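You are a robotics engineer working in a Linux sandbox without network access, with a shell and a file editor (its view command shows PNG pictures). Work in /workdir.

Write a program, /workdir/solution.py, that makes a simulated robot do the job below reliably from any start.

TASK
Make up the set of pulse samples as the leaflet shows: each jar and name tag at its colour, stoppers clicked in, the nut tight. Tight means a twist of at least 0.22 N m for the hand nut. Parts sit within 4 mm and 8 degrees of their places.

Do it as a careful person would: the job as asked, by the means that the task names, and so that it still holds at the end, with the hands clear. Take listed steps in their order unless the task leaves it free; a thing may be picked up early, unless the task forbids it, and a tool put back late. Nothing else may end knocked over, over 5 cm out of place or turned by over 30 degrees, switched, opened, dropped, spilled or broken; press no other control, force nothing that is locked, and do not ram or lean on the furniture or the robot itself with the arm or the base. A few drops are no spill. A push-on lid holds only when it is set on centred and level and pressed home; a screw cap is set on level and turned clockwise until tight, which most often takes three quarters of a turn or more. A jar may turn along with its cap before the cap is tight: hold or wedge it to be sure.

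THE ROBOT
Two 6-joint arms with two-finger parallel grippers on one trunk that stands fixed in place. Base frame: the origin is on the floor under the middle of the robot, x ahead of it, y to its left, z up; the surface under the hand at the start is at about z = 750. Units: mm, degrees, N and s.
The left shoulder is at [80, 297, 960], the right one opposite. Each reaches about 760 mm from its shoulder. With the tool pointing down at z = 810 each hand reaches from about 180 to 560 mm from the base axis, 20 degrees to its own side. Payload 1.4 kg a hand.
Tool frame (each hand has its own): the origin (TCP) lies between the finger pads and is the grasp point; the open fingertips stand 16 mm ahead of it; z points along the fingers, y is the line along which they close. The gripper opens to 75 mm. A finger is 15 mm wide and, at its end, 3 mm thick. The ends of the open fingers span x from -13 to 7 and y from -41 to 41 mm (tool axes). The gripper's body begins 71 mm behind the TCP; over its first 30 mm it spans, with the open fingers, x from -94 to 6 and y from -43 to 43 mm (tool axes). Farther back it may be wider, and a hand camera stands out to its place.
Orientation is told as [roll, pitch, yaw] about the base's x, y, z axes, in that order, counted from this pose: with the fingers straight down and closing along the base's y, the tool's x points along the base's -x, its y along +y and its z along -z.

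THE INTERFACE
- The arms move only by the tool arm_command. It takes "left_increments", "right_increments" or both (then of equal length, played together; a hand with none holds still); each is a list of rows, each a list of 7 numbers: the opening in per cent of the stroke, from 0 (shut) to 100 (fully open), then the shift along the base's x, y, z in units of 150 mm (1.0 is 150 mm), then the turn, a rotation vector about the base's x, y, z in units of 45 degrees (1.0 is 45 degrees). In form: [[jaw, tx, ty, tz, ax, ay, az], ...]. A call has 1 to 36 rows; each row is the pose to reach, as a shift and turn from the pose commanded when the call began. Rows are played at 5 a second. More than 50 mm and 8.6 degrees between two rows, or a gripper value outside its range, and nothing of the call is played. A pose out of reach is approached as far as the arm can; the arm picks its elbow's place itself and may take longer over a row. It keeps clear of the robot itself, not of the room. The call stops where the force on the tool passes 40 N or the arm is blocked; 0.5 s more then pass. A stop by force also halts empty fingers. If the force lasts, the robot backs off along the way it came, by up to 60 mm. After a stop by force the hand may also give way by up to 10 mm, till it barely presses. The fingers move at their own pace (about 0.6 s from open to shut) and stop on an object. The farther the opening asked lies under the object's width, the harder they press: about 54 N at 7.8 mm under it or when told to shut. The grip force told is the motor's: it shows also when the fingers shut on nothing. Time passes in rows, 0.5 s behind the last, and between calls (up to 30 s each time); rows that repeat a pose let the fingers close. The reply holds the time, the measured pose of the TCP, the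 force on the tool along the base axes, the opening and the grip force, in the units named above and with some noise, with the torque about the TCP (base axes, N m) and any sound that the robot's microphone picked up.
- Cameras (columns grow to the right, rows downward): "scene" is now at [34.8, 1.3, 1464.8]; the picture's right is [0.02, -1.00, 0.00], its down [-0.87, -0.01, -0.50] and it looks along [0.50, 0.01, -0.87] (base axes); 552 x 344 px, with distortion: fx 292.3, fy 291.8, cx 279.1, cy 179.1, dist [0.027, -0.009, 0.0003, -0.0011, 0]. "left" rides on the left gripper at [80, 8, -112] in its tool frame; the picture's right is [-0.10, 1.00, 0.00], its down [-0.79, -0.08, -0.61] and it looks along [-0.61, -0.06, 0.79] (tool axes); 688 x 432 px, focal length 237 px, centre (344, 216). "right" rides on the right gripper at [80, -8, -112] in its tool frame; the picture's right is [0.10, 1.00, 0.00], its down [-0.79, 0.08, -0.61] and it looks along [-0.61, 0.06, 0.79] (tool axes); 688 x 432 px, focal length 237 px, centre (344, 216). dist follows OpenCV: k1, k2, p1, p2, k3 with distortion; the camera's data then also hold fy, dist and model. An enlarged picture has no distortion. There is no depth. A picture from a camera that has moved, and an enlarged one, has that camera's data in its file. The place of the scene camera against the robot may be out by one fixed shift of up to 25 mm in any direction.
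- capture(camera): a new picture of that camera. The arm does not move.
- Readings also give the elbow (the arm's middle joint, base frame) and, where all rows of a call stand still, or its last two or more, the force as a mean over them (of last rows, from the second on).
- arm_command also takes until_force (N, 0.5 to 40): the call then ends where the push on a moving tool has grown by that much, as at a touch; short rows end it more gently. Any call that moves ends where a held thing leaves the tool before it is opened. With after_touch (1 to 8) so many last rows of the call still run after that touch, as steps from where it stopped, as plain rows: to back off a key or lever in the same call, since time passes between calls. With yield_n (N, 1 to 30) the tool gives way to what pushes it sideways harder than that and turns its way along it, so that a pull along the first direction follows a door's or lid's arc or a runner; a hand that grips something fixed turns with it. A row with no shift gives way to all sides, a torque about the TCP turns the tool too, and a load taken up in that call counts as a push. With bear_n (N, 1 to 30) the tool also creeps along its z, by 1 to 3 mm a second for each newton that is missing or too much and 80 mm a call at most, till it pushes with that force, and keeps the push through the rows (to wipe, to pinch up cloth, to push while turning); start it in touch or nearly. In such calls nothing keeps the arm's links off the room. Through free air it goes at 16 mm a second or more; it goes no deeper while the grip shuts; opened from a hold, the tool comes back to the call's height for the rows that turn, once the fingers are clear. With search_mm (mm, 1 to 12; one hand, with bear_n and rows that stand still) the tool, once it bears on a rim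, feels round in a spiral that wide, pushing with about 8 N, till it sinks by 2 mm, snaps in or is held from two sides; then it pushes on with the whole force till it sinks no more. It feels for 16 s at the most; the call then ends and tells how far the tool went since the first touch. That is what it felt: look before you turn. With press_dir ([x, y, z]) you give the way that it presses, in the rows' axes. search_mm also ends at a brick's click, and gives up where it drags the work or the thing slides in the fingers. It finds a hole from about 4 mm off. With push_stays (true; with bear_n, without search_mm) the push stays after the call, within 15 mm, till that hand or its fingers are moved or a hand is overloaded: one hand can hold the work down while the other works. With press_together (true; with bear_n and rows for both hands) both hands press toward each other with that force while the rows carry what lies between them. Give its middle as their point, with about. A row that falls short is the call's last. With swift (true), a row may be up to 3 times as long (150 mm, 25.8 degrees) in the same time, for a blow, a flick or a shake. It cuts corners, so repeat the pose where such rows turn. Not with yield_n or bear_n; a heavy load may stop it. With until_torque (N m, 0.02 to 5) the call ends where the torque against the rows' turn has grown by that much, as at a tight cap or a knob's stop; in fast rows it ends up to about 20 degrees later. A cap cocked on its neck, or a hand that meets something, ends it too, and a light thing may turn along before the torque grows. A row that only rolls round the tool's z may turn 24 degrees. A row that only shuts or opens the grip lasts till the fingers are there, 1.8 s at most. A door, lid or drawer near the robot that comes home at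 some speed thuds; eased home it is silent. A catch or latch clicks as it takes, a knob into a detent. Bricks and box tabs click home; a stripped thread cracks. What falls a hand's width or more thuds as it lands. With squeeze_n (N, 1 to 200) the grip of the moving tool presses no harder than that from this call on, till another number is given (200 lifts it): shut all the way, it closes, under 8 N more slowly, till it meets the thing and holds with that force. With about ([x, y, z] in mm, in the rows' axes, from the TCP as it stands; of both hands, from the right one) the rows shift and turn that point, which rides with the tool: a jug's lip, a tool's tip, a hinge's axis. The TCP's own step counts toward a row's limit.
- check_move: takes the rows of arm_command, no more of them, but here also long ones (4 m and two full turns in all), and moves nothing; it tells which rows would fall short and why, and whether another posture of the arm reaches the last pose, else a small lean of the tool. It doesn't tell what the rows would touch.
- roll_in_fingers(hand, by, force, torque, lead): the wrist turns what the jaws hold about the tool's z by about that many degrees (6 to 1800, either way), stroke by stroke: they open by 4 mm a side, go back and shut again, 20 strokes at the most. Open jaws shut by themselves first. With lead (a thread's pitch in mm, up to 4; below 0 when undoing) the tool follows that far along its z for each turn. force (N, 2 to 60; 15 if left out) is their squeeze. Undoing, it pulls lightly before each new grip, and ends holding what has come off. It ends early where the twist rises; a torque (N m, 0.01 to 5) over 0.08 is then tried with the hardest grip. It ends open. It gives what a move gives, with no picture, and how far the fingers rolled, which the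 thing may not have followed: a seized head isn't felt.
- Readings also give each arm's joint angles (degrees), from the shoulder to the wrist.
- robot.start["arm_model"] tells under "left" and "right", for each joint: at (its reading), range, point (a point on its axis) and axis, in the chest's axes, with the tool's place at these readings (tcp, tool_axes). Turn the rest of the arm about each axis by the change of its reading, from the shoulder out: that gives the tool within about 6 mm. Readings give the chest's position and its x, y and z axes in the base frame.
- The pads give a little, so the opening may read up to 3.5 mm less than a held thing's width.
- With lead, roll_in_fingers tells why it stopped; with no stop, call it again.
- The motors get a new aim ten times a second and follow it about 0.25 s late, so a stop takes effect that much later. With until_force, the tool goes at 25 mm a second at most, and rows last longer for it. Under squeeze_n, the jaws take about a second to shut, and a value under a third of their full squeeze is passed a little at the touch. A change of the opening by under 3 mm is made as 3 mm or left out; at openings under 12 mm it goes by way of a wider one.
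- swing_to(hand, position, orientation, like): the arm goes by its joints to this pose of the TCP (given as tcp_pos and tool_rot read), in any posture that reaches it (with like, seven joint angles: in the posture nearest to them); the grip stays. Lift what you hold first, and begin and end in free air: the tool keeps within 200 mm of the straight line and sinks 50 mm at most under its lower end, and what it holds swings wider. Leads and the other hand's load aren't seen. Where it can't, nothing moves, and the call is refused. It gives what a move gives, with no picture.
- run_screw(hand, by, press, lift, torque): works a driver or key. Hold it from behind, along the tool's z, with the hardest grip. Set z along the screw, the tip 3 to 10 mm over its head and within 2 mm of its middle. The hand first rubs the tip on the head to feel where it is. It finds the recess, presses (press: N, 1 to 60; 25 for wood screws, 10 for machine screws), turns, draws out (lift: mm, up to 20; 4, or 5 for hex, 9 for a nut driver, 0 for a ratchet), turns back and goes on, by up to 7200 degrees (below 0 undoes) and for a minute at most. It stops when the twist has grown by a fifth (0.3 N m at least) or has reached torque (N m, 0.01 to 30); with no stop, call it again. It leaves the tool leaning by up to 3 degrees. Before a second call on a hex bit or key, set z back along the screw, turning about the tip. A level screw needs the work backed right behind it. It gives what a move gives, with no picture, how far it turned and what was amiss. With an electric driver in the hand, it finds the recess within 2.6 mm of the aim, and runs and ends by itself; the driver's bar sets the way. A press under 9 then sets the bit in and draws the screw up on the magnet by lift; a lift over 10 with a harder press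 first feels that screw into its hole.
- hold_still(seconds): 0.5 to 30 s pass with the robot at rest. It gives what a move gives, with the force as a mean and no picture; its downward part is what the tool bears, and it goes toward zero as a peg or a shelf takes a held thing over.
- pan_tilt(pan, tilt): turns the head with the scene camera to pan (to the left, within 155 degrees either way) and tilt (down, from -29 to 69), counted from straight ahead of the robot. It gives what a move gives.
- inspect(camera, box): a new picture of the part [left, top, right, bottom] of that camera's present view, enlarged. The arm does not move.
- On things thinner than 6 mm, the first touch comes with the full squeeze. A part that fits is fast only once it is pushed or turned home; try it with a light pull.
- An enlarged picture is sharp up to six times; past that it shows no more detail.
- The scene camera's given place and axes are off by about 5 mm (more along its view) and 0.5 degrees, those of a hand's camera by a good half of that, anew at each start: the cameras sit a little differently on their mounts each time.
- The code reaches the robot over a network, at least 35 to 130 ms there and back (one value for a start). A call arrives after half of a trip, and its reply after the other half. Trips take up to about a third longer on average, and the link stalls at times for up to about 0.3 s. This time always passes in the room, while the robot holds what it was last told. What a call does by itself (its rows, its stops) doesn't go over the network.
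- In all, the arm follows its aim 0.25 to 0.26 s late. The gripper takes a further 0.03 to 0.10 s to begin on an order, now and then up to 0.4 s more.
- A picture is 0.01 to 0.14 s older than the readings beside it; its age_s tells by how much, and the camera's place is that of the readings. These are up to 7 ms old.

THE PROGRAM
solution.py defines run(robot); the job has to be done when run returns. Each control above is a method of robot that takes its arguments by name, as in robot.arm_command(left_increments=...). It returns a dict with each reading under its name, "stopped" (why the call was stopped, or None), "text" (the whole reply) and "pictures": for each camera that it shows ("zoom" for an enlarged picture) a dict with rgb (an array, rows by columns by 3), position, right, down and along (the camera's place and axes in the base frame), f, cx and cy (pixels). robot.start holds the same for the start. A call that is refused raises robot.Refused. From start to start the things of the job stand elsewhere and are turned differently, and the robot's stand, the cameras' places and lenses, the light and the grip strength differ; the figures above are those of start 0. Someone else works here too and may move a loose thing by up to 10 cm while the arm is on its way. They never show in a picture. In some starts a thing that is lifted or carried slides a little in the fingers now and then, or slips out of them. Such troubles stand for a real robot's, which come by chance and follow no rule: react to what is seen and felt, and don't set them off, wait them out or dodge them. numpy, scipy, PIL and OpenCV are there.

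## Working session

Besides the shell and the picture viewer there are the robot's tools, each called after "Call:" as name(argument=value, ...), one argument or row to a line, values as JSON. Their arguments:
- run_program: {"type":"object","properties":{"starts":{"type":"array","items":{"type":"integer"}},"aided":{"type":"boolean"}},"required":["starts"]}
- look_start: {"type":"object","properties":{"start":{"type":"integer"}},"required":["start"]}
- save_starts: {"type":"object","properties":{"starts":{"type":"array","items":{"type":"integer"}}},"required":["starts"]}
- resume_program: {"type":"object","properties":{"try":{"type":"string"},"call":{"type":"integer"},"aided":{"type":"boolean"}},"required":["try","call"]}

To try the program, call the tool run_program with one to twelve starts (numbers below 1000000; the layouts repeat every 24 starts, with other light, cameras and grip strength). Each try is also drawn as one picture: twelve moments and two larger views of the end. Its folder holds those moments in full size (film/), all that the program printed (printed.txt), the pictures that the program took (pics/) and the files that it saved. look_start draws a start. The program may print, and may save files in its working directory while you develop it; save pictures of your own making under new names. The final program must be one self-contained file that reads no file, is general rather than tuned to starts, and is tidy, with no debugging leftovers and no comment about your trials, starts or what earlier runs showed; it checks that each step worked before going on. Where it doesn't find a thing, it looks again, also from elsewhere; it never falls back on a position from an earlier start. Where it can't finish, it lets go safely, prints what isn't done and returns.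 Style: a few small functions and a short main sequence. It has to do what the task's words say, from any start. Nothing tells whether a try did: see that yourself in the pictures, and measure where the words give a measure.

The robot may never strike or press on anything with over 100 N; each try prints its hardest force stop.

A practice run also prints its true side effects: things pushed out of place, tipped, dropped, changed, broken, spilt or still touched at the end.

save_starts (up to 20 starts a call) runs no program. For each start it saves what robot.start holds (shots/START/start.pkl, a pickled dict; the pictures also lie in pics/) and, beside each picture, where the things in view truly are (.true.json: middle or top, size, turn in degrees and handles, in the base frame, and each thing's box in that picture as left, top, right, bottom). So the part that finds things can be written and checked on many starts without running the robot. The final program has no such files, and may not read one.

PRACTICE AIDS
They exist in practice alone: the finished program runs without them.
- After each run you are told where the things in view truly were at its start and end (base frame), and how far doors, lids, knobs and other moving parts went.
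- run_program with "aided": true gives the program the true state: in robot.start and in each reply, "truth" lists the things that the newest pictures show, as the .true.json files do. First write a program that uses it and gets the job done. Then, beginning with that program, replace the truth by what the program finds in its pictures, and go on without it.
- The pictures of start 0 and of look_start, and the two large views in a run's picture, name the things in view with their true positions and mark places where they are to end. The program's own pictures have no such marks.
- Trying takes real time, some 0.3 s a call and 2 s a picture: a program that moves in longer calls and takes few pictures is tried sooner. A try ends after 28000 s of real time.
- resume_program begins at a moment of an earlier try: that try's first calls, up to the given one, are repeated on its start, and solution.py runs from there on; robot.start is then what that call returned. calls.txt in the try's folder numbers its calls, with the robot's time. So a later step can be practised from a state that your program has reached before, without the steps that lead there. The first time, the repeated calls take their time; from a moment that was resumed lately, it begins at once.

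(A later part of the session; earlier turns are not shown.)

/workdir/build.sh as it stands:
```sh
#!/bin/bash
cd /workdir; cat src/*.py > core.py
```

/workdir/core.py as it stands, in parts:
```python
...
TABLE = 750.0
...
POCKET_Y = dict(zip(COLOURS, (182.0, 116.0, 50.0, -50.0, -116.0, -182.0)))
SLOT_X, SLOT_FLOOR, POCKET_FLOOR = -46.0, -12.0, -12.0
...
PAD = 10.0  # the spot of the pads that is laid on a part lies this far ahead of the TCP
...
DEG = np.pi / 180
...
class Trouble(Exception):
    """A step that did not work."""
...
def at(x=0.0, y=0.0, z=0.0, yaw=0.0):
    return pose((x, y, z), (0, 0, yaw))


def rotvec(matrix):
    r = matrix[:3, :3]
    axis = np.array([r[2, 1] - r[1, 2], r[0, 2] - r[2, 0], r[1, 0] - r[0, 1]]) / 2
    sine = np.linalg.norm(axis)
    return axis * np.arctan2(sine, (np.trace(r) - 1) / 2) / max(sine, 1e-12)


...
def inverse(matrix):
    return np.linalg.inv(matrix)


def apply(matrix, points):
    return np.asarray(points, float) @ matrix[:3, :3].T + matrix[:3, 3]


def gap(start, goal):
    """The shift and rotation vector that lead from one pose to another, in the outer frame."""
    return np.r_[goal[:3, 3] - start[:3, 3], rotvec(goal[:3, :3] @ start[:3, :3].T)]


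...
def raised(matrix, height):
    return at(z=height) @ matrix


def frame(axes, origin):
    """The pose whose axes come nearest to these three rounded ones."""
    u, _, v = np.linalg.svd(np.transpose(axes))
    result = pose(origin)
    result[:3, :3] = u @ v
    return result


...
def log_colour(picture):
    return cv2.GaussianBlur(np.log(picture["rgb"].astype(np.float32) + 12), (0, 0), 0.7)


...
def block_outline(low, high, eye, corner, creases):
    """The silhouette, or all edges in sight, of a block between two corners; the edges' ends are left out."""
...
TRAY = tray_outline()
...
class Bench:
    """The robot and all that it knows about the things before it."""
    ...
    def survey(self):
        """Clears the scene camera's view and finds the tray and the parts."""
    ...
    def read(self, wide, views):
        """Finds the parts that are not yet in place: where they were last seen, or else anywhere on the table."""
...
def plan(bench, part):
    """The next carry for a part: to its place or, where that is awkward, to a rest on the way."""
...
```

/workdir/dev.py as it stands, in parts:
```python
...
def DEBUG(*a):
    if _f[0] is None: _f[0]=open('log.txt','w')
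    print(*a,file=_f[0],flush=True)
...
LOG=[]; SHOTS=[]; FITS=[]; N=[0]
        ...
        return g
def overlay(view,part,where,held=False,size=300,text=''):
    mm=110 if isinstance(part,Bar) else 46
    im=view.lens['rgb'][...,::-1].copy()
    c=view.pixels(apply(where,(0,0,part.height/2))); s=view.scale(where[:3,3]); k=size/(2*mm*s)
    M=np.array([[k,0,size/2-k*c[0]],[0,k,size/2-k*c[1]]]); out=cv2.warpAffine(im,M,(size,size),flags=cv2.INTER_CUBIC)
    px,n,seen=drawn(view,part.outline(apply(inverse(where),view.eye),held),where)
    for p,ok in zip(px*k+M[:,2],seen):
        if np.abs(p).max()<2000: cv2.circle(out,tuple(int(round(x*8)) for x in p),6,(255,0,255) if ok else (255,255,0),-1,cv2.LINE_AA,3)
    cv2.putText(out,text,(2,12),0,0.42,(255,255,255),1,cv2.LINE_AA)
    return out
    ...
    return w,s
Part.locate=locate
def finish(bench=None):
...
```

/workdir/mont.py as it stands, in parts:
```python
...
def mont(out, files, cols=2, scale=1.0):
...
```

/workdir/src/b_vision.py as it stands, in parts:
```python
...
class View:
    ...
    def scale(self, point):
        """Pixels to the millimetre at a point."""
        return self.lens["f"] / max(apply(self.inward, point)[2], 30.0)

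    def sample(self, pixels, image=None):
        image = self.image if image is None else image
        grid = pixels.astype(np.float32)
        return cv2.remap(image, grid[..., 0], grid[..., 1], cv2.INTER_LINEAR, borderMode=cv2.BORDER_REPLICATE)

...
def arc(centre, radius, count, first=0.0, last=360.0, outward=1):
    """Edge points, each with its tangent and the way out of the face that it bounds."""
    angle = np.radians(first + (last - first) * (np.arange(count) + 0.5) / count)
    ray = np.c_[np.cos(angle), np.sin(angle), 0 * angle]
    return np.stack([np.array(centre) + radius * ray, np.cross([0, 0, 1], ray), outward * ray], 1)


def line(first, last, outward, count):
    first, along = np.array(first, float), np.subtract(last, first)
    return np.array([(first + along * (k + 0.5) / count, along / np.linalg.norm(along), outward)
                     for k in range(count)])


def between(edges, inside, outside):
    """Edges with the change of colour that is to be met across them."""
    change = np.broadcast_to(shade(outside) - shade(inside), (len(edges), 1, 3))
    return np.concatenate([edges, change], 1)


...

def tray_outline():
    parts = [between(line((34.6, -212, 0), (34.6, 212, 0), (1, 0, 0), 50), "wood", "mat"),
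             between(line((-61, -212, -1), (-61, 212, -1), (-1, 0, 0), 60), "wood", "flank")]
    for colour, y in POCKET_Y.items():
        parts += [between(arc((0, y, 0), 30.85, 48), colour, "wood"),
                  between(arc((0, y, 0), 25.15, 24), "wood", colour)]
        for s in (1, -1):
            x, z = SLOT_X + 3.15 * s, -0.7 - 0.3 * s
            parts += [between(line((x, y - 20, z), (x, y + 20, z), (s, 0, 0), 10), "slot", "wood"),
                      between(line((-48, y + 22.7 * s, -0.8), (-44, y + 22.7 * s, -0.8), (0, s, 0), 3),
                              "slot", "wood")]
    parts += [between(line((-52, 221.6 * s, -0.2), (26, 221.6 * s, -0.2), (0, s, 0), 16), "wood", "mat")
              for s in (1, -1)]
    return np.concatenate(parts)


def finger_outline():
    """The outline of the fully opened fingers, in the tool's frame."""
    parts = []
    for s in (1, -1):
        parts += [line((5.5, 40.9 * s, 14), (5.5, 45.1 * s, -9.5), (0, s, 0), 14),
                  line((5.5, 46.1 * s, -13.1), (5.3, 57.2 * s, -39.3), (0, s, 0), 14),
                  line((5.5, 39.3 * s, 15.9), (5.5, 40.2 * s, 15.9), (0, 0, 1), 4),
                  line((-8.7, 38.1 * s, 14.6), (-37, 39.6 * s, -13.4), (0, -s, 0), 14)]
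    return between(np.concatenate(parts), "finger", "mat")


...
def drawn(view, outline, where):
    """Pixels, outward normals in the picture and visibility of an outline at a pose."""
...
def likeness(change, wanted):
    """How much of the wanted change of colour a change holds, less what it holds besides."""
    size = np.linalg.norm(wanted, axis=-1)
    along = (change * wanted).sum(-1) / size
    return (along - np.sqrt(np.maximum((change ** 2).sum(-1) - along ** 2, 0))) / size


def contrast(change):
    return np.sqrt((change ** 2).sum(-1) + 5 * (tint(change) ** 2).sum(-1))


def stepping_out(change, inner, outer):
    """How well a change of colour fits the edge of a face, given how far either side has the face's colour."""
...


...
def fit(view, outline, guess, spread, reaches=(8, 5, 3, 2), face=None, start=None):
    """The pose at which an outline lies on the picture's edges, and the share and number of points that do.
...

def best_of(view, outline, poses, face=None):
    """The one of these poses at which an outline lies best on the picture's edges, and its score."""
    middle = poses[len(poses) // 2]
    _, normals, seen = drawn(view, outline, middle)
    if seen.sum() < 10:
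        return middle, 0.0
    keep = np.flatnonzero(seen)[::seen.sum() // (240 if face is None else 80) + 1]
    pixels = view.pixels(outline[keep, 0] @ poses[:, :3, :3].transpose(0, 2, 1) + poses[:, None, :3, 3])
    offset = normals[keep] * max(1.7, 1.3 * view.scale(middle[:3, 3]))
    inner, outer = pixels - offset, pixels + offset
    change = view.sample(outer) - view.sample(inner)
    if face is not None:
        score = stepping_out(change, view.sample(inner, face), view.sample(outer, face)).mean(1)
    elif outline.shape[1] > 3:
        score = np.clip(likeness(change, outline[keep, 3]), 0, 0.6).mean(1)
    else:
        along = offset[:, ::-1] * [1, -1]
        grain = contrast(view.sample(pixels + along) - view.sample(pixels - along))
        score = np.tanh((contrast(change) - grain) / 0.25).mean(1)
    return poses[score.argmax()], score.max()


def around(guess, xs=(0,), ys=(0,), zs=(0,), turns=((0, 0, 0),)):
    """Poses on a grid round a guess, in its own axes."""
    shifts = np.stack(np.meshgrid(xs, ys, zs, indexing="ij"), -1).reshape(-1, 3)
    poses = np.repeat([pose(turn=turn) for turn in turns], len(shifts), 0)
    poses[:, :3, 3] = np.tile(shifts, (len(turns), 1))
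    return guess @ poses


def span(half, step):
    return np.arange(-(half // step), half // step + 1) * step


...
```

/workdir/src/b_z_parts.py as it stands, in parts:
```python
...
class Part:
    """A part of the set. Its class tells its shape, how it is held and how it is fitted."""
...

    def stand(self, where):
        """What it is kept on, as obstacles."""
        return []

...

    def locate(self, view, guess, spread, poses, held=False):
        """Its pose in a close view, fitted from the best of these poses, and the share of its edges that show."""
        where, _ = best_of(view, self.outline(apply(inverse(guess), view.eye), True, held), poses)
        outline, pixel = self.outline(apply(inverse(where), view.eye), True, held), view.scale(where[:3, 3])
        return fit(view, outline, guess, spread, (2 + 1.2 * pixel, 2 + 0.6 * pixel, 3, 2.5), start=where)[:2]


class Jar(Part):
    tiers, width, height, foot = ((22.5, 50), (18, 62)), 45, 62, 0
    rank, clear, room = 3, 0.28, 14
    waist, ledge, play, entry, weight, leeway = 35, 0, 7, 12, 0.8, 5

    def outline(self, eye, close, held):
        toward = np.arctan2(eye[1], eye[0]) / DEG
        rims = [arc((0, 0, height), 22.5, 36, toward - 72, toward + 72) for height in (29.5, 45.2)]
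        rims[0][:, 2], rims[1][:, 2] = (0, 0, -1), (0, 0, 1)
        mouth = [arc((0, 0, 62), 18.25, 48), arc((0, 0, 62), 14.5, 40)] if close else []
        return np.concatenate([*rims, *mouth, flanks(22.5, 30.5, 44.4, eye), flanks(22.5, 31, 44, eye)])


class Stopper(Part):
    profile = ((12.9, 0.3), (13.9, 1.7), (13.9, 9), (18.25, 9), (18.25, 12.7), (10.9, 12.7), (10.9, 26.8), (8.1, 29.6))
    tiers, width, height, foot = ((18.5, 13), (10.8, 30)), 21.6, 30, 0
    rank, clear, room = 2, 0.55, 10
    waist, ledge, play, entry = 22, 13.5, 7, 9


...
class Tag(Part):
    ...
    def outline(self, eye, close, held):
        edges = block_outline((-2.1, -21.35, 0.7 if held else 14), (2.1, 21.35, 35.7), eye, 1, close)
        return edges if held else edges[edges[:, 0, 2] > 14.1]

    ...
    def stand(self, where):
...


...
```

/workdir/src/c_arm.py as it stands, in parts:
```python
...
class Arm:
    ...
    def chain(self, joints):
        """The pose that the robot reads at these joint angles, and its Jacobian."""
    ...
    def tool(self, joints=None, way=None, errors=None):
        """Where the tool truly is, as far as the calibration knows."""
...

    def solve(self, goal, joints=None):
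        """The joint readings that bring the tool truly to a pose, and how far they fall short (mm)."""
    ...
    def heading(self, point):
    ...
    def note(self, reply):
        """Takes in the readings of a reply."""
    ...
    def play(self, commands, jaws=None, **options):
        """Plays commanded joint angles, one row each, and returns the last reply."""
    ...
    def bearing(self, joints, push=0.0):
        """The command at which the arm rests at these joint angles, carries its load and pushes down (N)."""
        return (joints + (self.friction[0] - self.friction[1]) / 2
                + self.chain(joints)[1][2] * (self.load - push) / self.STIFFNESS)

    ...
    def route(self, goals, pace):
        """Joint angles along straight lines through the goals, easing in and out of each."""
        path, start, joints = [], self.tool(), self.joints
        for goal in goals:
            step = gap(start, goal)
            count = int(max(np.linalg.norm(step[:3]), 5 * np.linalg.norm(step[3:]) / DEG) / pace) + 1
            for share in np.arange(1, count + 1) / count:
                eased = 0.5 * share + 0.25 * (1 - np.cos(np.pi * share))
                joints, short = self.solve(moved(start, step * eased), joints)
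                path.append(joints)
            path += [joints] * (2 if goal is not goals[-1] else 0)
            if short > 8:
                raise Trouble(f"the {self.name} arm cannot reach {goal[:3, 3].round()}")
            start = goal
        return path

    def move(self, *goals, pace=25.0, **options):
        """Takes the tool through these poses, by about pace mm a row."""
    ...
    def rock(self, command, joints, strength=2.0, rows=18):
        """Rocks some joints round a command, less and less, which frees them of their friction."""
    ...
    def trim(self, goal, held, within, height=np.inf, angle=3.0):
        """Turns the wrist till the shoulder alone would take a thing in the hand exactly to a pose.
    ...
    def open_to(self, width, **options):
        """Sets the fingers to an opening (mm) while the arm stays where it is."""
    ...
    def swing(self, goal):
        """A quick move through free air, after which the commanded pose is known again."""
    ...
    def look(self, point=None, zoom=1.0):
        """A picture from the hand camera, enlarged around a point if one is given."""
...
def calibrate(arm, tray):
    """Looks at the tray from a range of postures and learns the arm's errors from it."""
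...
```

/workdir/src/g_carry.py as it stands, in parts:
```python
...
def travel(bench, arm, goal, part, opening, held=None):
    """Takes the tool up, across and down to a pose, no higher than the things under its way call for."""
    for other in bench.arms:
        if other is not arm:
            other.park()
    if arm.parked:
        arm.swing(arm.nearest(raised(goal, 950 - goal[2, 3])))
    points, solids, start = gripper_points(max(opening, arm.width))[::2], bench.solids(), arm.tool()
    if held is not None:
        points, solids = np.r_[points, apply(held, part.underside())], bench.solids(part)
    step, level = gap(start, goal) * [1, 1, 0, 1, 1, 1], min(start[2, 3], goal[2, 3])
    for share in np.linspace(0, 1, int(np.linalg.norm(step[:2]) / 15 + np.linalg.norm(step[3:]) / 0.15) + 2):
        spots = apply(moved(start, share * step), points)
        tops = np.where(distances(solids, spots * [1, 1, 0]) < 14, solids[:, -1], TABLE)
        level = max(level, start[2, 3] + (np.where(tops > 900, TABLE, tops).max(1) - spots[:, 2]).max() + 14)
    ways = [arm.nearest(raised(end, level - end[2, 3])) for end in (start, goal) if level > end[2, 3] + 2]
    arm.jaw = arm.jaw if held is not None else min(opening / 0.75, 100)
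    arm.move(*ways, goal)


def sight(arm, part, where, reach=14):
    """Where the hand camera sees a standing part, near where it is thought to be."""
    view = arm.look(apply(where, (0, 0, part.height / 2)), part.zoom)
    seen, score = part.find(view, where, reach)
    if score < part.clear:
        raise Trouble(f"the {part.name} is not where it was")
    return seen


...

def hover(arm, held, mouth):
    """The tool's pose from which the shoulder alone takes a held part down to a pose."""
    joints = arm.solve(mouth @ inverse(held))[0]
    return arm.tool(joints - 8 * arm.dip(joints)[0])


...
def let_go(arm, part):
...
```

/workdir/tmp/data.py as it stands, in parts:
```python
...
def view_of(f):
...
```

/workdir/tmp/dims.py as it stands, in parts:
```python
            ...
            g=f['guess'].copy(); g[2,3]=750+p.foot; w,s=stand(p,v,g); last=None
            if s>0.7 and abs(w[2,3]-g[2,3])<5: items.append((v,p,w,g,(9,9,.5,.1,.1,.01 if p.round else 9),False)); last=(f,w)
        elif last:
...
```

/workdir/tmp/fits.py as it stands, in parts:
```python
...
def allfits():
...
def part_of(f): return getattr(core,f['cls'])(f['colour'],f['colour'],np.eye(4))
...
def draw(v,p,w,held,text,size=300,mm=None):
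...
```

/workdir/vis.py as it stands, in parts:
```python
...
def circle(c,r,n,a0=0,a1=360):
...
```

```bash
cd /workdir; python3 - <<'E'
p='src/b_vision.py'; s=open(p).read()
a=s.index("def tray_outline"); b=s.index("def finger_outline")
s=s[:a]+'''def tray_outline():
    parts = [between(line((34.4, -212, 0), (34.4, 212, 0), (1, 0, 0), 50), "wood", "mat"),
             between(line((-60.9, -212, -0.9), (-60.9, 212, -0.9), (-1, 0, 0), 60), "wood", "flank")]
    for colour, y in POCKET_Y.items():
        parts += [between(arc((0, y, 0), 30.85, 48), colour, "wood"),
                  between(arc((0, y, 0.1), 25.15, 24), "wood", colour)]
        for s in (1, -1):
            x, end = SLOT_X + 3.2 * s, y + 22.85 * s
            parts += [between(line((x, y - 20, -0.7), (x, y + 20, -0.7), (s, 0, 0), 10), "slot", "wood"),
                      between(line((-48, end, -0.7), (-44, end, -0.7), (0, s, 0), 3), "slot", "wood")]
    parts += [between(line((-52, 221.8 * s, -0.5), (26, 221.8 * s, -0.5), (0, s, 0), 16), "wood", "mat")
              for s in (1, -1)]
    return np.concatenate(parts)


'''+s[b:]
a=s.index("def best_of"); b=s.index("def around")
s=s[:a]+'''def scores(view, outline, poses, face=None):
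    """How well an outline lies on the picture's edges at each of these poses."""
    middle = poses[len(poses) // 2]
    _, normals, seen = drawn(view, outline, middle)
    if seen.sum() < 10:
        return np.zeros(len(poses))
    keep = np.flatnonzero(seen)[::seen.sum() // (240 if outline.shape[1] > 3 else 80) + 1]
    pixels = view.pixels(outline[keep, 0] @ poses[:, :3, :3].transpose(0, 2, 1) + poses[:, None, :3, 3])
    offset = normals[keep] * max(1.7, 1.3 * view.scale(middle[:3, 3]))
    inner, outer = pixels - offset, pixels + offset
    change = view.sample(outer) - view.sample(inner)
    if face is not None:
        return stepping_out(change, view.sample(inner, face), view.sample(outer, face)).mean(1)
    if outline.shape[1] > 3:
        return np.clip(likeness(change, outline[keep, 3]), 0, 0.6).mean(1)
    along = offset[:, ::-1] * [1, -1]
    grain = contrast(view.sample(pixels + along) - view.sample(pixels - along))
    return np.tanh((contrast(change) - grain) / 0.25).mean(1)


def best_of(view, outline, poses, face=None):
    """The one of these poses at which an outline lies best on the picture's edges, and its score."""
    score = scores(view, outline, poses, face)
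    return poses[score.argmax()], score.max()


'''+s[b:]
open(p,'w').write(s)
p='src/b_z_parts.py'; s=open(p).read()
a=s.index("    def locate("); b=s.index("class Jar")
s=s[:a]+'''    def locate(self, view, guess, spread, poses, held=False):
        """Its pose in a close view, fitted from the likeliest of these poses, and the share of its edges that show."""
        score = scores(view, self.outline(apply(inverse(guess), view.eye), True, held), poses)
        pixel, found = view.scale(guess[:3, 3]), []
        places = view.pixels(poses[:, :3, 3] + poses[:, :3, 2] * self.height / 2)
        while len(found) < 8 and score.max() > -1:
            start = poses[score.argmax()]
            score[np.linalg.norm(places - places[score.argmax()], axis=1) < 1.2 * pixel] = -1
            outline = self.outline(apply(inverse(start), view.eye), True, held)
            found.append(fit(view, outline, guess, spread, (2 + 1.2 * pixel, 2 + 0.6 * pixel, 3, 2.5), start=start)[:2])
        return max(found, key=lambda entry: entry[1])

    def spot(self, view, guess, reach):
        """Its pose and score in a close view, where it stands upright within reach of a guess."""
        turns = [(0, 0, turn * DEG / 2) for turn in self.roughly]
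        poses = around(guess, span(reach, 2), span(reach, 2), span(4, 2), turns)
        return self.locate(view, guess, (8, 8, 1, 0.1, 0.1, 0.01 if self.round else 8), poses)


'''+s[b:]
open(p,'w').write(s)
E
./build.sh; cd tmp; python3 - <<'E'
s=open('fits.py').read(); a=s.index("def stand(")
open('fits.py','w').write(s[:a]+"def stand(p,v,g,reach=10): return p.spot(v,g,reach)\n")
E
python3 t1.py Jar Stopper Tag;  python3 t3.py | sort -s -k1,1 | awk '$3<0.7'
```

```text
Jar 0.11382989542824881 share [0.11 0.45 0.73 0.88 0.94] null [0.1  0.24 0.35 0.45] z 1.5583162900525316 0.9902854704996957
Stopper 0.11254289842421009 share [0.15 0.74 0.77 0.85 0.89] null [0.04 0.06 0.35 0.61] z 2.9970279074397914 1.4979688662115023
Tag 0.09841571070931175 share [0.37 0.45 0.7  0.74 0.87] null [0.29 0.4  0.53 0.57] z 2.159938972699528 1.9887717048900986
Jar 0/156 0.63 [2.4 0.4 0.7][ 0.3 -2.3  0. ] | tight 0.82 [ 1.4  0.3 -0. ]
```

```bash
cd /workdir/tmp; sed -i 's/s>0.7 and/s>0.6 and/' dims.py; python3 dims.py Jar Stopper Tag; python3 -c "
from fits import *
F=[f for f in allfits() if f['cls']=='Tag' and not f['held'] and f['guess'][2,3]<755]
ims=[]
for f in F[::5][:4]:
    v=view_of(f); p=part_of(f); w,s=stand(p,v,f['guess']); ims.append(draw(v,p,w,False,f'{s:.2f}',800,28)[200:640])
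mont('a.png',ims,2,1)"
```

```text
19 flank22.5:+0.03(0.06)  z29.5r22.5.r:-0.04(0.06)  z29.5r22.5.z:-0.09(0.34)  z45.2r22.5.r:-0.08(0.07)  z45.2r22.5.z:-0.14(0.31)  z62.0r14.5.r:+0.03(0.04)  z62.0r14.5.z:+0.04(0.26)  z62.0r18.2.r:+0.00(0.05)  z62.0r18.2.z:+0.05(0.26)  z62.0r18.3.r:+0.14(0.06)  z62.0r18.3.z:-0.07(0.27)
  resid pose [-0.3   1.73 -0.01  0.04  0.01  0.  ] [0.82 1.46 0.64 0.04 0.04 0.  ]
36 flank22.5:-0.20(0.04)  z29.5r22.5.r:-0.25(0.04)  z29.5r22.5.z:+1.22(0.22)  z45.2r22.5.r:-0.28(0.04)  z45.2r22.5.z:+1.03(0.20)  z62.0r14.5.r:-0.11(0.02)  z62.0r14.5.z:+1.03(0.17)  z62.0r18.2.r:-0.16(0.03)  z62.0r18.2.z:+1.04(0.17)  z62.0r18.3.r:-0.07(0.04)  z62.0r18.3.z:+1.00(0.18)
  resid pose [-0.52  1.02  0.3   0.1  -0.12  0.  ] [1.24 1.48 1.36 0.14 0.23 0.  ]
16 flank10.9:+0.01(0.03)  flank13.9:+0.06(0.11)  flank18.2:+0.00(0.05)  flank18.3:+0.01(0.09)  z00.3r12.9.r:+0.36(0.07)  z00.3r12.9.z:+0.39(0.25)  z01.7r13.9.r:-0.04(0.05)  z01.7r13.9.z:-0.21(0.24)  z09.0r18.2.r:+0.03(0.04)  z09.0r18.2.z:-0.14(0.22)  z09.0r18.3.r:-0.01(0.11)  z09.0r18.3.z:-0.17(0.33)  z12.7r10.9.r:+0.03(0.03)  z12.7r10.9.z:+0.13(0.22)  z12.7r18.2.r:+0.03(0.04)  z12.7r18.2.z:-0.36(0.22)  z12.7r18.3.r:+0.13(0.06)  z12.7r18.3.z:-0.48(0.23)  z26.8r10.9.r:-0.00(0.02)  z26.8r10.9.z:-0.10(0.19)  z29.6r8.1.r:+0.02(0.02)  z29.6r8.1.z:-0.11(0.19)
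  resid pose [-1.59 -1.44 -0.03 -0.01 -0.   -0.  ] [1.08 1.32 0.76 0.03 0.03 0.  ]
28 flank10.9:-0.09(0.02)  flank13.9:-0.02(0.10)  flank18.2:-0.07(0.04)  flank18.3:-0.07(0.08)  z00.3r12.9.r:+0.38(0.06)  z00.3r12.9.z:+1.47(0.21)  z01.7r13.9.r:-0.13(0.05)  z01.7r13.9.z:+0.71(0.20)  z09.0r18.2.r:-0.06(0.03)  z09.0r18.2.z:+0.75(0.19)  z09.0r18.3.r:-0.14(0.09)  z09.0r18.3.z:+0.59(0.31)  z12.7r10.9.r:-0.05(0.03)  z12.7r10.9.z:+0.98(0.18)  z12.7r18.2.r:-0.06(0.03)  z12.7r18.2.z:+0.50(0.18)  z12.7r18.3.r:+0.08(0.05)  z12.7r18.3.z:+0.31(0.19)  z26.8r10.9.r:-0.07(0.02)  z26.8r10.9.z:+0.68(0.16)  z29.6r8.1.r:-0.02(0.02)  z29.6r8.1.z:+0.65(0.16)
  resid pose [-0.73 -1.12  0.9  -0.01 -0.09 -0.  ] [1.96 1.19 1.98 0.16 0.17 0.  ]
18 end z36.y:+0.13(0.03)  up x-2.y:+0.05(0.05)  x+2z36.x:+0.60(0.34)  x+2z36.z:-0.26(0.31)  x-2z36.x:+0.54(0.33)  x-2z36.z:-0.80(0.31)
  resid pose [-0.59  0.02 -0.04  0.01  0.   -0.05] [0.88 2.13 1.11 0.02 0.02 2.28]
34 end z36.y:+0.09(0.03)  up x-2.y:-0.18(0.03)  x+2z36.x:+0.71(0.26)  x+2z36.z:+0.75(0.19)  x-2z1.x:+0.36(0.30)  x-2z1.z:+1.39(0.31)  x-2z36.x:+0.12(0.25)  x-2z36.z:+0.81(0.20)
  resid pose [-0.61  0.03  0.51  0.02  0.16  0.08] [1.6  1.77 1.57 0.16 0.36 1.74]
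```

View /workdir/tmp/a.png

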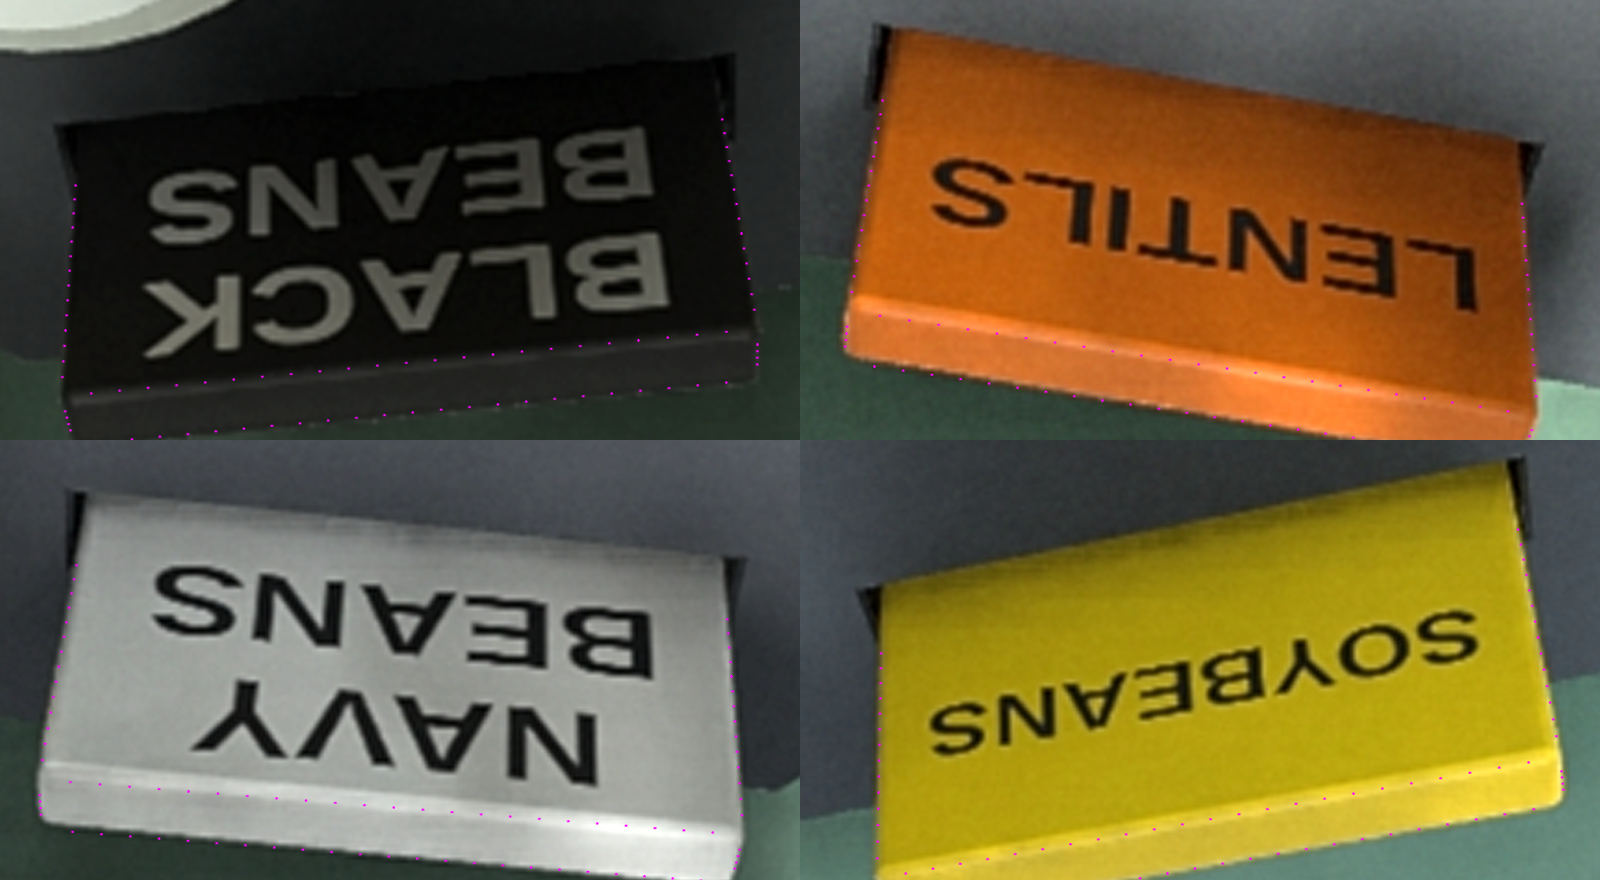

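```bash
cd /workdir; python3 - <<'E'
p='src/b_z_parts.py'; s=open(p).read()
s=s.replace("block_outline((-2.1, -21.35, 0.7 if held else 14), (2.1, 21.35, 35.7), eye, 1, close)","block_outline((-2.5, -21.4, 0.7 if held else 14), (2.5, 21.4, 35.3), eye, 1, close)")
s=s.replace("((12.9, 0.3), (13.9, 1.7), (13.9, 9), (18.25, 9), (18.25, 12.7), (10.9, 12.7), (10.9, 26.8), (8.1, 29.6))","((13.2, 0.5), (13.9, 1.6), (13.9, 9), (18.25, 9), (18.25, 12.5), (10.9, 12.8), (10.9, 26.8), (8.1, 29.6))")
open(p,'w').write(s)
p='src/c_arm.py'; s=open(p).read()
s=s.replace('''        return (joints + (self.friction[0] - self.friction[1]) / 2
                + self.chain(joints)[1][2] * (self.load - push) / self.STIFFNESS)''','''        return (joints + (self.friction[0] - self.friction[1]) / 2 * (1 - self.WRIST)
                + self.chain(joints)[1][2] * (self.load - push) / self.STIFFNESS)''')
s=s.replace('''            count = int(max(np.linalg.norm(step[:3]), 5 * np.linalg.norm(step[3:]) / DEG) / pace) + 1
''','''            turn = np.abs(self.solve(goal, joints)[0] - joints).max()
            count = int(max(np.linalg.norm(step[:3]), 5 * max(turn, np.linalg.norm(step[3:])) / DEG) / pace) + 1
''')
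open(p,'w').write(s)
p='src/g_carry.py'; s=open(p).read()
a=s.index("def sight"); b=s.index("def hover")
s=s[:a].replace(".max() + 14)",".max() + 26)")+'''def sight(arm, part, where, reach):
    """Where the hand camera sees a standing part, within reach of where it is thought to be."""
    seen, share = part.spot(arm.look(apply(where, (0, 0, part.height / 2)), part.zoom), where, reach)
    if share < 0.55:
        raise Trouble(f"the {part.name} is not where it was")
    return seen


def in_hand(arm, part, view, held):
    """The part's pose in the tool's frame, allowing for a slide between the fingers."""
    guess, pads, yaw = view.tool @ held, view.tool @ at(z=PAD), 0.01 if part.round else 3
    seen, share = part.locate(view, guess, (0.5, 0.5, 0.5, 0.4, 0.1, yaw), guess[None], held=True)
    ray = (guess[:3, 3] - view.eye) / np.linalg.norm(guess[:3, 3] - view.eye)
    seen[:3, 3] -= ray * (ray @ gap(guess, seen)[:3])
    if share < 0.7:
        poses = around(pads, span(12, 2), (0,), span(12, 2), [(0, turn * DEG, 0) for turn in span(15, 3)])
        slid, more = part.locate(view, guess, (3, 1, 3, 1, 3, yaw), poses @ inverse(pads) @ guess, held=True)
        if more > share + 0.1:
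            seen, share = slid, more
    if share < 0.45 or arm.width < part.width - 6:
        raise Trouble(f"the {part.name} is not in the hand")
    return inverse(view.tool) @ seen


def pick(bench, arm, part, grip, start):
    """Takes hold of a part and lifts it clear; returns its pose in the tool's frame."""
    over = part.height + 12 - apply(grip, (6, 0, 16))[2]
    travel(bench, arm, raised(start @ grip, over), part, part.width + 2 * part.play)
    start = part.pose = sight(arm, part, start, 12)
    if np.linalg.norm(gap(arm.tool(), start @ grip)[:2]) > 3:
        arm.move(raised(start @ grip, over - 4), pace=10, hold=2)
    arm.move(raised(start @ grip, 1), pace=8)
    arm.trim(start @ grip, np.eye(4), 2, part.leeway)
    start = sight(arm, part, start, 4)
    DEBUG("   at grip", gap(start @ grip, arm.tool())[:3])
    if arm.tool()[2, 3] > (start @ grip)[2, 3] + part.leeway + 2:
        raise Trouble(f"the fingers do not get down round the {part.name}")
    arm.open_to(0)
    if not -5 < arm.width - part.width < 3.5:
        raise Trouble(f"the fingers have not got the {part.name} (opening {arm.width} mm)")
    held = inverse(arm.tool()) @ start
    held[1, 3] -= apply(held, apply(grip, (0, 0, PAD)))[1]
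    arm.load = part.weight
    arm.move(raised(arm.tool(), 22), pace=7, hold=0)
    return held


def take_aim(bench, arm, part, held, goal):
    """Looks at the held part and at its place in one picture; returns the part's hold and that place."""
    view = arm.look(apply(arm.tool() @ held, (0, 0, -5)), part.aim_zoom)
    held = in_hand(arm, part, view, held)
    if goal[2, 3] > TABLE + 1:
        tray, _, count = fit(view, TRAY, bench.tray, (3, 3, 1, 0.15, 0.15, 0.5), (12, 8, 5, 3, 2))
        DEBUG("   tray", gap(bench.tray, tray) / np.repeat([1, DEG], 3), count)
        if count < 40:
            raise Trouble("the tray is not where it was")
        goal = tray @ inverse(bench.tray) @ goal
        if isinstance(part, Stopper):
            jar, guess = bench.jars[bench.stoppers.index(part)], raised(goal, -53)
            seen, share = jar.locate(view, guess, (2, 2, 0.02, 0.1, 0.1, 0.01), around(guess, span(2, 1), span(2, 1)))
            if share > 0.45:
                goal = at(*gap(guess, seen)[:3]) @ goal
    return held, goal


'''+s[b:]
open(p,'w').write(s)
p='dev.py'; s=open(p).read()
a=s.index("def overlay"); b=s.index("Part.locate=locate")
s=s[:a]+'''def overlay(v,p,w,held,text,size=300):
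    mm={'Jar':44,'Stopper':28,'Nut':28,'Tag':34,'Bar':110}.get(type(p).__name__,30)
    im=v.lens['rgb'][...,::-1]
    c=v.pixels(apply(w,(0,0,p.height/2))); s=v.scale(w[:3,3]); k=size/(2*mm*s)
    M=np.array([[k,0,size/2-k*c[0]],[0,k,size/2-k*c[1]]]); o=cv2.warpAffine(im,M,(size,size),flags=cv2.INTER_CUBIC)
    o=np.clip(o*(220/max(np.percentile(o,99),60)),0,255).astype(np.uint8)
    px,n,seen=drawn(v,p.outline(apply(inverse(w),v.eye),True,held),w)
    for q,ok in zip(px*k+M[:,2],seen):
        if ok and np.abs(q).max()<2000: cv2.circle(o,tuple(int(round(x*8)) for x in q),5,(255,0,255),-1,cv2.LINE_AA,3)
    cv2.putText(o,text,(2,12),0,0.42,(0,255,255),1,cv2.LINE_AA); return o
_locate=Part.locate
def locate(self,view,g,spread,poses,held=False):
    w,s=_locate(self,view,g,spread,poses,held)
    d=inverse(g)@w
    DEBUG(f'   [{N[0]}] {"held" if held else "see"} {self.name}: {s:.2f} d{d[:3,3]} r{rotvec(d)/DEG}')
    SHOTS.append(overlay(view,self,w,held,f'{N[0]} {s:.2f} {d[:3,3].round(1)}'))
    lens={a:b for a,b in view.lens.items() if a!='rgb'}
    FITS.append(dict(n=N[0],cls=type(self).__name__,colour=self.colour,lens=lens,png=cv2.imencode('.png',view.lens['rgb'])[1],camera=view.camera,tool=view.tool,opening=view.opening,
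                     balance=(view.image-log_colour(view.lens)).mean((0,1)),guess=g,where=w,held=held,score=s,spread=spread))
    return w,s
'''+s[b:]
open(p,'w').write(s)
E
./build.sh; cat > solution.py <<'E'
import sys,os; sys.path.insert(0,'/workdir')
from dev import *
def rel(arm,held,mouth):
    e=gap(mouth,arm.tool()@held)[:3]; h=arm.heading(mouth[:3,3]); return at(yaw=-h)[:3,:3]@e
def dip(arm,held,mouth,depth):
    turn,slope=arm.dip(arm.joints)
    command=arm.bearing(arm.joints+turn*(over(arm,held,mouth)+depth))+np.sign(turn)*arm.friction.mean(0)
    command[3:]=arm.aim[3:]
    arm.play([arm.aim+(command-arm.aim)*min(k/7,1) for k in range(2,11)])
def raster(arm,held,mouth,amp,sweep):
    J=arm.chain(arm.joints)[1]; here=arm.tool()@held; turn,slope=arm.dip(arm.joints)
    sh=J[:3,3:]+np.cross(J[3:,3:].T,here[:3,3]-arm.tool()[:3,3]).T
    h=arm.heading(mouth[:3,3]); fw=np.array([np.cos(h),np.sin(h),0])
    per=fw@(sh[:,0]+slope*sh[2,0]); F=arm.friction.mean(0); c0=arm.aim.copy(); rows=[]
    for k in range(34):
        d4=sweep/per*k/33; c=c0.copy()+turn*sh[2,0]*d4
        c[3]+=d4+np.sign(per)*F[3]*min(k/3,1); c[4]+=(1 if (k+1)//2%2 else -1)*(F[4]+amp/np.linalg.norm(sh[:,1])); rows.append(c)
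    c=c.copy(); c[4]=c0[4]
    arm.play(rows+[c,c])
def trial(b,arm,p,held,goal,off,how):
    mouth=raised(goal,p.entry); h=arm.heading(mouth[:3,3]); t0=LOG[-1][3].get('time')
    o=np.array(off,float)+([-3,0] if how.startswith('raster') else 0)
    m=at(*(at(yaw=h)[:2,:2]@o))@mouth
    arm.move(hover(arm,held,m),pace=6); arm.trim(m,held,0.7,angle=3 if p.round else 0.7)
    dip(arm,held,mouth,5); a=rel(arm,held,mouth); txt=''
    if a[2]>-2.5:
        if how=='builtin':
            rep=arm.robot.arm_command(**{arm.name+'_increments':[[0,0,0,0,0,0,0]]*4},bear_n=5,search_mm=6,press_dir=[0,0,-1]); arm.note(rep)
            txt=str(rep['stopped'])+str({k:v for k,v in rep.items() if k not in arm.robot.start and k not in('pictures','text','stopped') and 'allow' not in k})+str(rep[arm.name+'_force'])
            c=rel(arm,held,mouth)
            arm.aim=arm.joints; arm.move(raised(arm.tool(),28),pace=6); arm.swing(raised(arm.tool(),5))
        elif how=='rock': arm.rock(arm.aim,arm.WRIST,4.5,30)
        elif how=='raster5': raster(arm,held,mouth,5,8)
        elif how=='raster8': raster(arm,held,mouth,8,10)
    if how!='builtin' or a[2]<=-2.5:
        c=rel(arm,held,mouth); arm.move(raised(arm.tool(),6-over(arm,held,mouth)),pace=5,hold=1)
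    DEBUG('RES',how,off,'touch',a,'end',c,'IN' if c[2]<-2.5 else '--',txt)
def ready(b,p):
    arm,grip,start,goal=plan(b,p)
    DEBUG('RES',p.name,arm.name,'tilt',round(np.degrees(np.arccos(-grip[2,2]))),start[:3,3],'->',goal[:3,3])
    held=pick(b,arm,p,grip,start)
    travel(b,arm,hover(arm,held,raised(goal,p.entry)),p,p.width,held)
    held,aim=take_aim(b,arm,p,held,goal)
    return arm,held,goal,aim
@guarded
def run(robot):
    n=int(os.getcwd().split('start')[-1])
    b=Bench(robot); b.survey(); L,R=b.arms
    calibrate(L,b.tray)
    if n==48:
        calibrate(R,b.tray); p=b.jars[5]
        arm,held,goal,aim=ready(b,p); mouth=raised(aim,p.entry)
        for k in range(4):
            arm.move(hover(arm,held,mouth),pace=6); arm.trim(mouth,held,0.6); dip(arm,held,mouth,5)
            if over(arm,held,mouth)>-2.5: arm.rock(arm.aim,arm.WRIST,4.5,30)
            dip(arm,held,mouth,16); DEBUG('RES jar',rel(arm,held,mouth))
            if over(arm,held,mouth)<-9: break
            arm.move(raised(arm.tool(),10),pace=5,hold=1)
        let_go(arm,p); p.pose=goal
        far=lambda a,w: np.hypot(*(w[:2,3]-a.points[0,:2]))
        ps=sorted([p.pose for p in b.stoppers],key=lambda w:far(R,w))
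        for p,w in zip(b.stoppers[::-1],ps): p.pose=w
    p={0:b.jars[1],24:b.jars[5],48:b.stoppers[5],72:b.tags[2]}[n]
    arm,held,goal,aim=ready(b,p)
    trial(b,arm,p,held,aim,(0,0),'rock')
    for off in ((3,0),(-3,0),(0,3),(-2.2,-2.2)):
        for how in ('rock','raster5','raster8','builtin'):
            trial(b,arm,p,held,aim,off,how)
            if how=='builtin':
                arm.move(hover(arm,held,raised(aim,p.entry)),pace=6); held,aim=take_aim(b,arm,p,held,goal)
E
```

```text
(no output)
```

Call:
run_program(
  starts=[0,24,48,72],
)

```text
start 0: the program ran to its end; ended at 452 s after 149 calls; force stops 0; side effects: sample red is still touched; picture: runs/020_start0/film.png
truly, at the start (base frame, mm): black sample jar middle [562.0, 396.0, 781.0], turned -13.0 degrees; black name tag middle [535.0, 73.0, 772.0], turned -100.0 degrees; red sample jar middle [294.0, 300.0, 781.0], turned 163.0 degrees; red name tag middle [543.0, -168.0, 772.0], turned -86.0 degrees; green sample jar middle [560.0, 317.0, 781.0], turned -130.0 degrees; green name tag middle [546.0, 138.0, 772.0], turned -100.0 degrees; yellow sample jar middle [604.0, 558.0, 781.0], turned 9.0 degrees; yellow name tag middle [557.0, 203.0, 772.0], turned -100.0 degrees; white sample jar middle [454.0, 320.0, 781.0], turned -173.0 degrees; white name tag middle [533.0, -36.0, 772.0], turned -86.0 degrees; orange sample jar middle [395.0, 412.0, 781.0], turned -101.0 degrees; orange name tag middle [538.0, -102.0, 772.0], turned -86.0 degrees; keeper bar middle [621.0, 18.0, 769.0], turned -90.0 degrees; small stopper middle [404.0, -270.0, 765.0], turned 65.0 degrees; small stopper middle [408.0, -339.0, 765.0], turned 80.0 degrees; small stopper middle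 [481.0, -323.0, 765.0], turned 33.0 degrees
truly, at the end (base frame, mm): black sample jar middle [562.0, 396.0, 781.0], turned -13.0 degrees; black name tag middle [535.0, 73.0, 772.0], turned -100.0 degrees; red sample jar middle [468.0, 141.0, 812.0], turned -173.0 degrees; red name tag middle [543.0, -168.0, 772.0], turned -86.0 degrees; green sample jar middle [560.0, 317.0, 781.0], turned -130.0 degrees; green name tag middle [546.0, 138.0, 772.0], turned -100.0 degrees; yellow sample jar middle [604.0, 558.0, 781.0], turned 9.0 degrees; yellow name tag middle [557.0, 203.0, 772.0], turned -100.0 degrees; white sample jar middle [454.0, 320.0, 781.0], turned -173.0 degrees; white name tag middle [533.0, -36.0, 772.0], turned -86.0 degrees; orange sample jar middle [395.0, 412.0, 781.0], turned -101.0 degrees; orange name tag middle [538.0, -102.0, 772.0], turned -86.0 degrees; keeper bar middle [621.0, 18.0, 769.0], turned -90.0 degrees; small stopper middle [404.0, -270.0, 765.0], turned 65.0 degrees; small stopper middle [408.0, -339.0, 765.0], turned 80.0 degrees; small stopper middle [481.0, -323.0, 765.0], turned 33.0 degrees
real 787s calls 149

start 24: the program crashed; ended at 525 s after 163 calls; force stops 0; side effects: sample orange is still touched; sample orange does not stay where it was left; picture: runs/020_start24/film.png
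truly, at the start (base frame, mm): black sample jar middle [562.0, 396.0, 781.0], turned -13.0 degrees; black name tag middle [535.0, 73.0, 772.0], turned -100.0 degrees; red sample jar middle [294.0, 300.0, 781.0], turned 163.0 degrees; red name tag middle [543.0, -168.0, 772.0], turned -86.0 degrees; green sample jar middle [560.0, 317.0, 781.0], turned -130.0 degrees; green name tag middle [546.0, 138.0, 772.0], turned -100.0 degrees; yellow sample jar middle [604.0, 558.0, 781.0], turned 9.0 degrees; yellow name tag middle [557.0, 203.0, 772.0], turned -100.0 degrees; white sample jar middle [454.0, 320.0, 781.0], turned -173.0 degrees; white name tag middle [533.0, -36.0, 772.0], turned -86.0 degrees; orange sample jar middle [395.0, 412.0, 781.0], turned -101.0 degrees; orange name tag middle [538.0, -102.0, 772.0], turned -86.0 degrees; keeper bar middle [621.0, 18.0, 769.0], turned -90.0 degrees; small stopper middle [404.0, -270.0, 765.0], turned 65.0 degrees; small stopper middle [408.0, -339.0, 765.0], turned 80.0 degrees; small stopper middle [481.0, -323.0, 765.0], turned 33.0 degrees
truly, at the end (base frame, mm): black sample jar middle [562.0, 396.0, 781.0], turned -13.0 degrees; black name tag middle [535.0, 73.0, 772.0], turned -100.0 degrees; red sample jar middle [294.0, 300.0, 781.0], turned 163.0 degrees; red name tag middle [543.0, -168.0, 772.0], turned -86.0 degrees; green sample jar middle [560.0, 317.0, 781.0], turned -130.0 degrees; green name tag middle [546.0, 138.0, 772.0], turned -100.0 degrees; yellow sample jar middle [604.0, 558.0, 781.0], turned 9.0 degrees; white sample jar middle [454.0, 320.0, 781.0], turned -173.0 degrees; white name tag middle [533.0, -36.0, 772.0], turned -86.0 degrees; orange sample jar middle [458.0, -161.0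, 816.0], turned -168.0 degrees; orange name tag middle [538.0, -102.0, 772.0], turned -86.0 degrees; keeper bar middle [621.0, 18.0, 769.0], turned -90.0 degrees; small stopper middle [404.0, -270.0, 765.0], turned 65.0 degrees; small stopper middle [408.0, -339.0, 765.0], turned 80.0 degrees; small stopper middle [481.0, -323.0, 765.0], turned 33.0 degrees; small stopper middle [490.0, -420.0, 765.0], turned -106.0 degrees
real 877s calls 163
Traceback (most recent call last):
  File "/workdir/dev.py", line 53, in run
    try: job(robot)
         ~~~^^^^^^^
  File "solution.py", line 70, in run
    arm.move(hover(arm,held,raised(aim,p.entry)),pace=6); held,aim=take_aim(b,arm,p,held,goal)
                                                                   ~~~~~~~~^^^^^^^^^^^^^^^^^^^
  File "/workdir/core.py", line 1200, in take_aim
    raise Trouble("the tray is not where it was")
core.Trouble: the tray is not where it was

start 48: the program ran to its end; ended at 536 s after 192 calls; force stops 0; side effects: sample stopper black is still touched; picture: runs/020_start48/film.png
truly, at the start (base frame, mm): black sample jar middle [562.0, 396.0, 781.0], turned -13.0 degrees; black name tag middle [535.0, 73.0, 772.0], turned -100.0 degrees; red sample jar middle [294.0, 300.0, 781.0], turned 163.0 degrees; red name tag middle [543.0, -168.0, 772.0], turned -86.0 degrees; green sample jar middle [560.0, 317.0, 781.0], turned -130.0 degrees; green name tag middle [546.0, 138.0, 772.0], turned -100.0 degrees; yellow sample jar middle [604.0, 558.0, 781.0], turned 9.0 degrees; yellow name tag middle [557.0, 203.0, 772.0], turned -100.0 degrees; white sample jar middle [454.0, 320.0, 781.0], turned -173.0 degrees; white name tag middle [533.0, -36.0, 772.0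], turned -86.0 degrees; orange sample jar middle [395.0, 412.0, 781.0], turned -101.0 degrees; orange name tag middle [538.0, -102.0, 772.0], turned -86.0 degrees; keeper bar middle [621.0, 18.0, 769.0], turned -90.0 degrees; small stopper middle [404.0, -270.0, 765.0], turned 65.0 degrees; small stopper middle [408.0, -339.0, 765.0], turned 80.0 degrees; small stopper middle [481.0, -323.0, 765.0], turned 33.0 degrees
truly, at the end (base frame, mm): black sample jar middle [562.0, 396.0, 781.0], turned -13.0 degrees; black name tag middle [535.0, 73.0, 772.0], turned -100.0 degrees; red sample jar middle [294.0, 300.0, 781.0], turned 163.0 degrees; red name tag middle [543.0, -168.0, 772.0], turned -86.0 degrees; green sample jar middle [560.0, 317.0, 781.0], turned -130.0 degrees; green name tag middle [546.0, 138.0, 772.0], turned -100.0 degrees; yellow sample jar middle [604.0, 558.0, 781.0], turned 9.0 degrees; yellow name tag middle [557.0, 203.0, 772.0], turned -100.0 degrees; white sample jar middle [454.0, 320.0, 781.0], turned -173.0 degrees; white name tag middle [533.0, -36.0, 772.0], turned -86.0 degrees; orange sample jar middle [458.0, -152.0, 789.0], turned -172.0 degrees; orange name tag middle [538.0, -102.0, 772.0], turned -86.0 degrees; keeper bar middle [621.0, 18.0, 769.0], turned -90.0 degrees; small stopper middle [462.0, -153.0, 845.0], turned 77.0 degrees; small stopper middle [408.0, -339.0, 765.0], turned 80.0 degrees; small stopper middle [481.0, -323.0, 765.0], turned 33.0 degrees
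real 802s calls 192

start 72: the program ran to its end; ended at 493 s after 157 calls; force stops 0; side effects: sample tag green is still touched; picture: runs/020_start72/film.png
truly, at the start (base frame, mm): black sample jar middle [562.0, 396.0, 781.0], turned -13.0 degrees; black name tag middle [535.0, 73.0, 772.0], turned -100.0 degrees; red sample jar middle [294.0, 300.0, 781.0], turned 163.0 degrees; red name tag middle [543.0, -168.0, 772.0], turned -86.0 degrees; green sample jar middle [560.0, 317.0, 781.0], turned -130.0 degrees; green name tag middle [546.0, 138.0, 772.0], turned -100.0 degrees; yellow sample jar middle [604.0, 558.0, 781.0], turned 9.0 degrees; yellow name tag middle [557.0, 203.0, 772.0], turned -100.0 degrees; white sample jar middle [454.0, 320.0, 781.0], turned -173.0 degrees; white name tag middle [533.0, -36.0, 772.0], turned -86.0 degrees; orange sample jar middle [395.0, 412.0, 781.0], turned -101.0 degrees; orange name tag middle [538.0, -102.0, 772.0], turned -86.0 degrees; keeper bar middle [621.0, 18.0, 769.0], turned -90.0 degrees; small stopper middle [404.0, -270.0, 765.0], turned 65.0 degrees; small stopper middle [408.0, -339.0, 765.0], turned 80.0 degrees; small stopper middle [481.0, -323.0, 765.0], turned 33.0 degrees
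truly, at the end (base frame, mm): black sample jar middle [562.0, 396.0, 781.0], turned -13.0 degrees; black name tag middle [534.0, 73.0, 772.0], turned -99.0 degrees; red sample jar middle [294.0, 300.0, 781.0], turned 163.0 degrees; red name tag middle [543.0, -168.0, 772.0], turned -86.0 degrees; green sample jar middle [560.0, 317.0, 781.0], turned -130.0 degrees; green name tag middle [420.0, 78.0, 795.0], turned -90.0 degrees; yellow sample jar middle [604.0, 558.0, 781.0], turned 9.0 degrees; yellow name tag middle [555.0, 203.0, 772.0], turned -100.0 degrees; white sample jar middle [454.0, 320.0, 781.0], turned -173.0 degrees; white name tag middle [533.0, -36.0, 772.0], turned -86.0 degrees; orange sample jar middle [395.0, 412.0, 781.0], turned -101.0 degrees; orange name tag middle [538.0, -102.0, 772.0], turned -86.0 degrees; keeper bar middle [621.0, 18.0, 769.0], turned -90.0 degrees; small stopper middle [404.0, -270.0, 765.0], turned 65.0 degrees; small stopper middle [408.0, -339.0, 765.0], turned 80.0 degrees; small stopper middle [481.0, -323.0, 765.0], turned 33.0 degrees
real 689s calls 157
```

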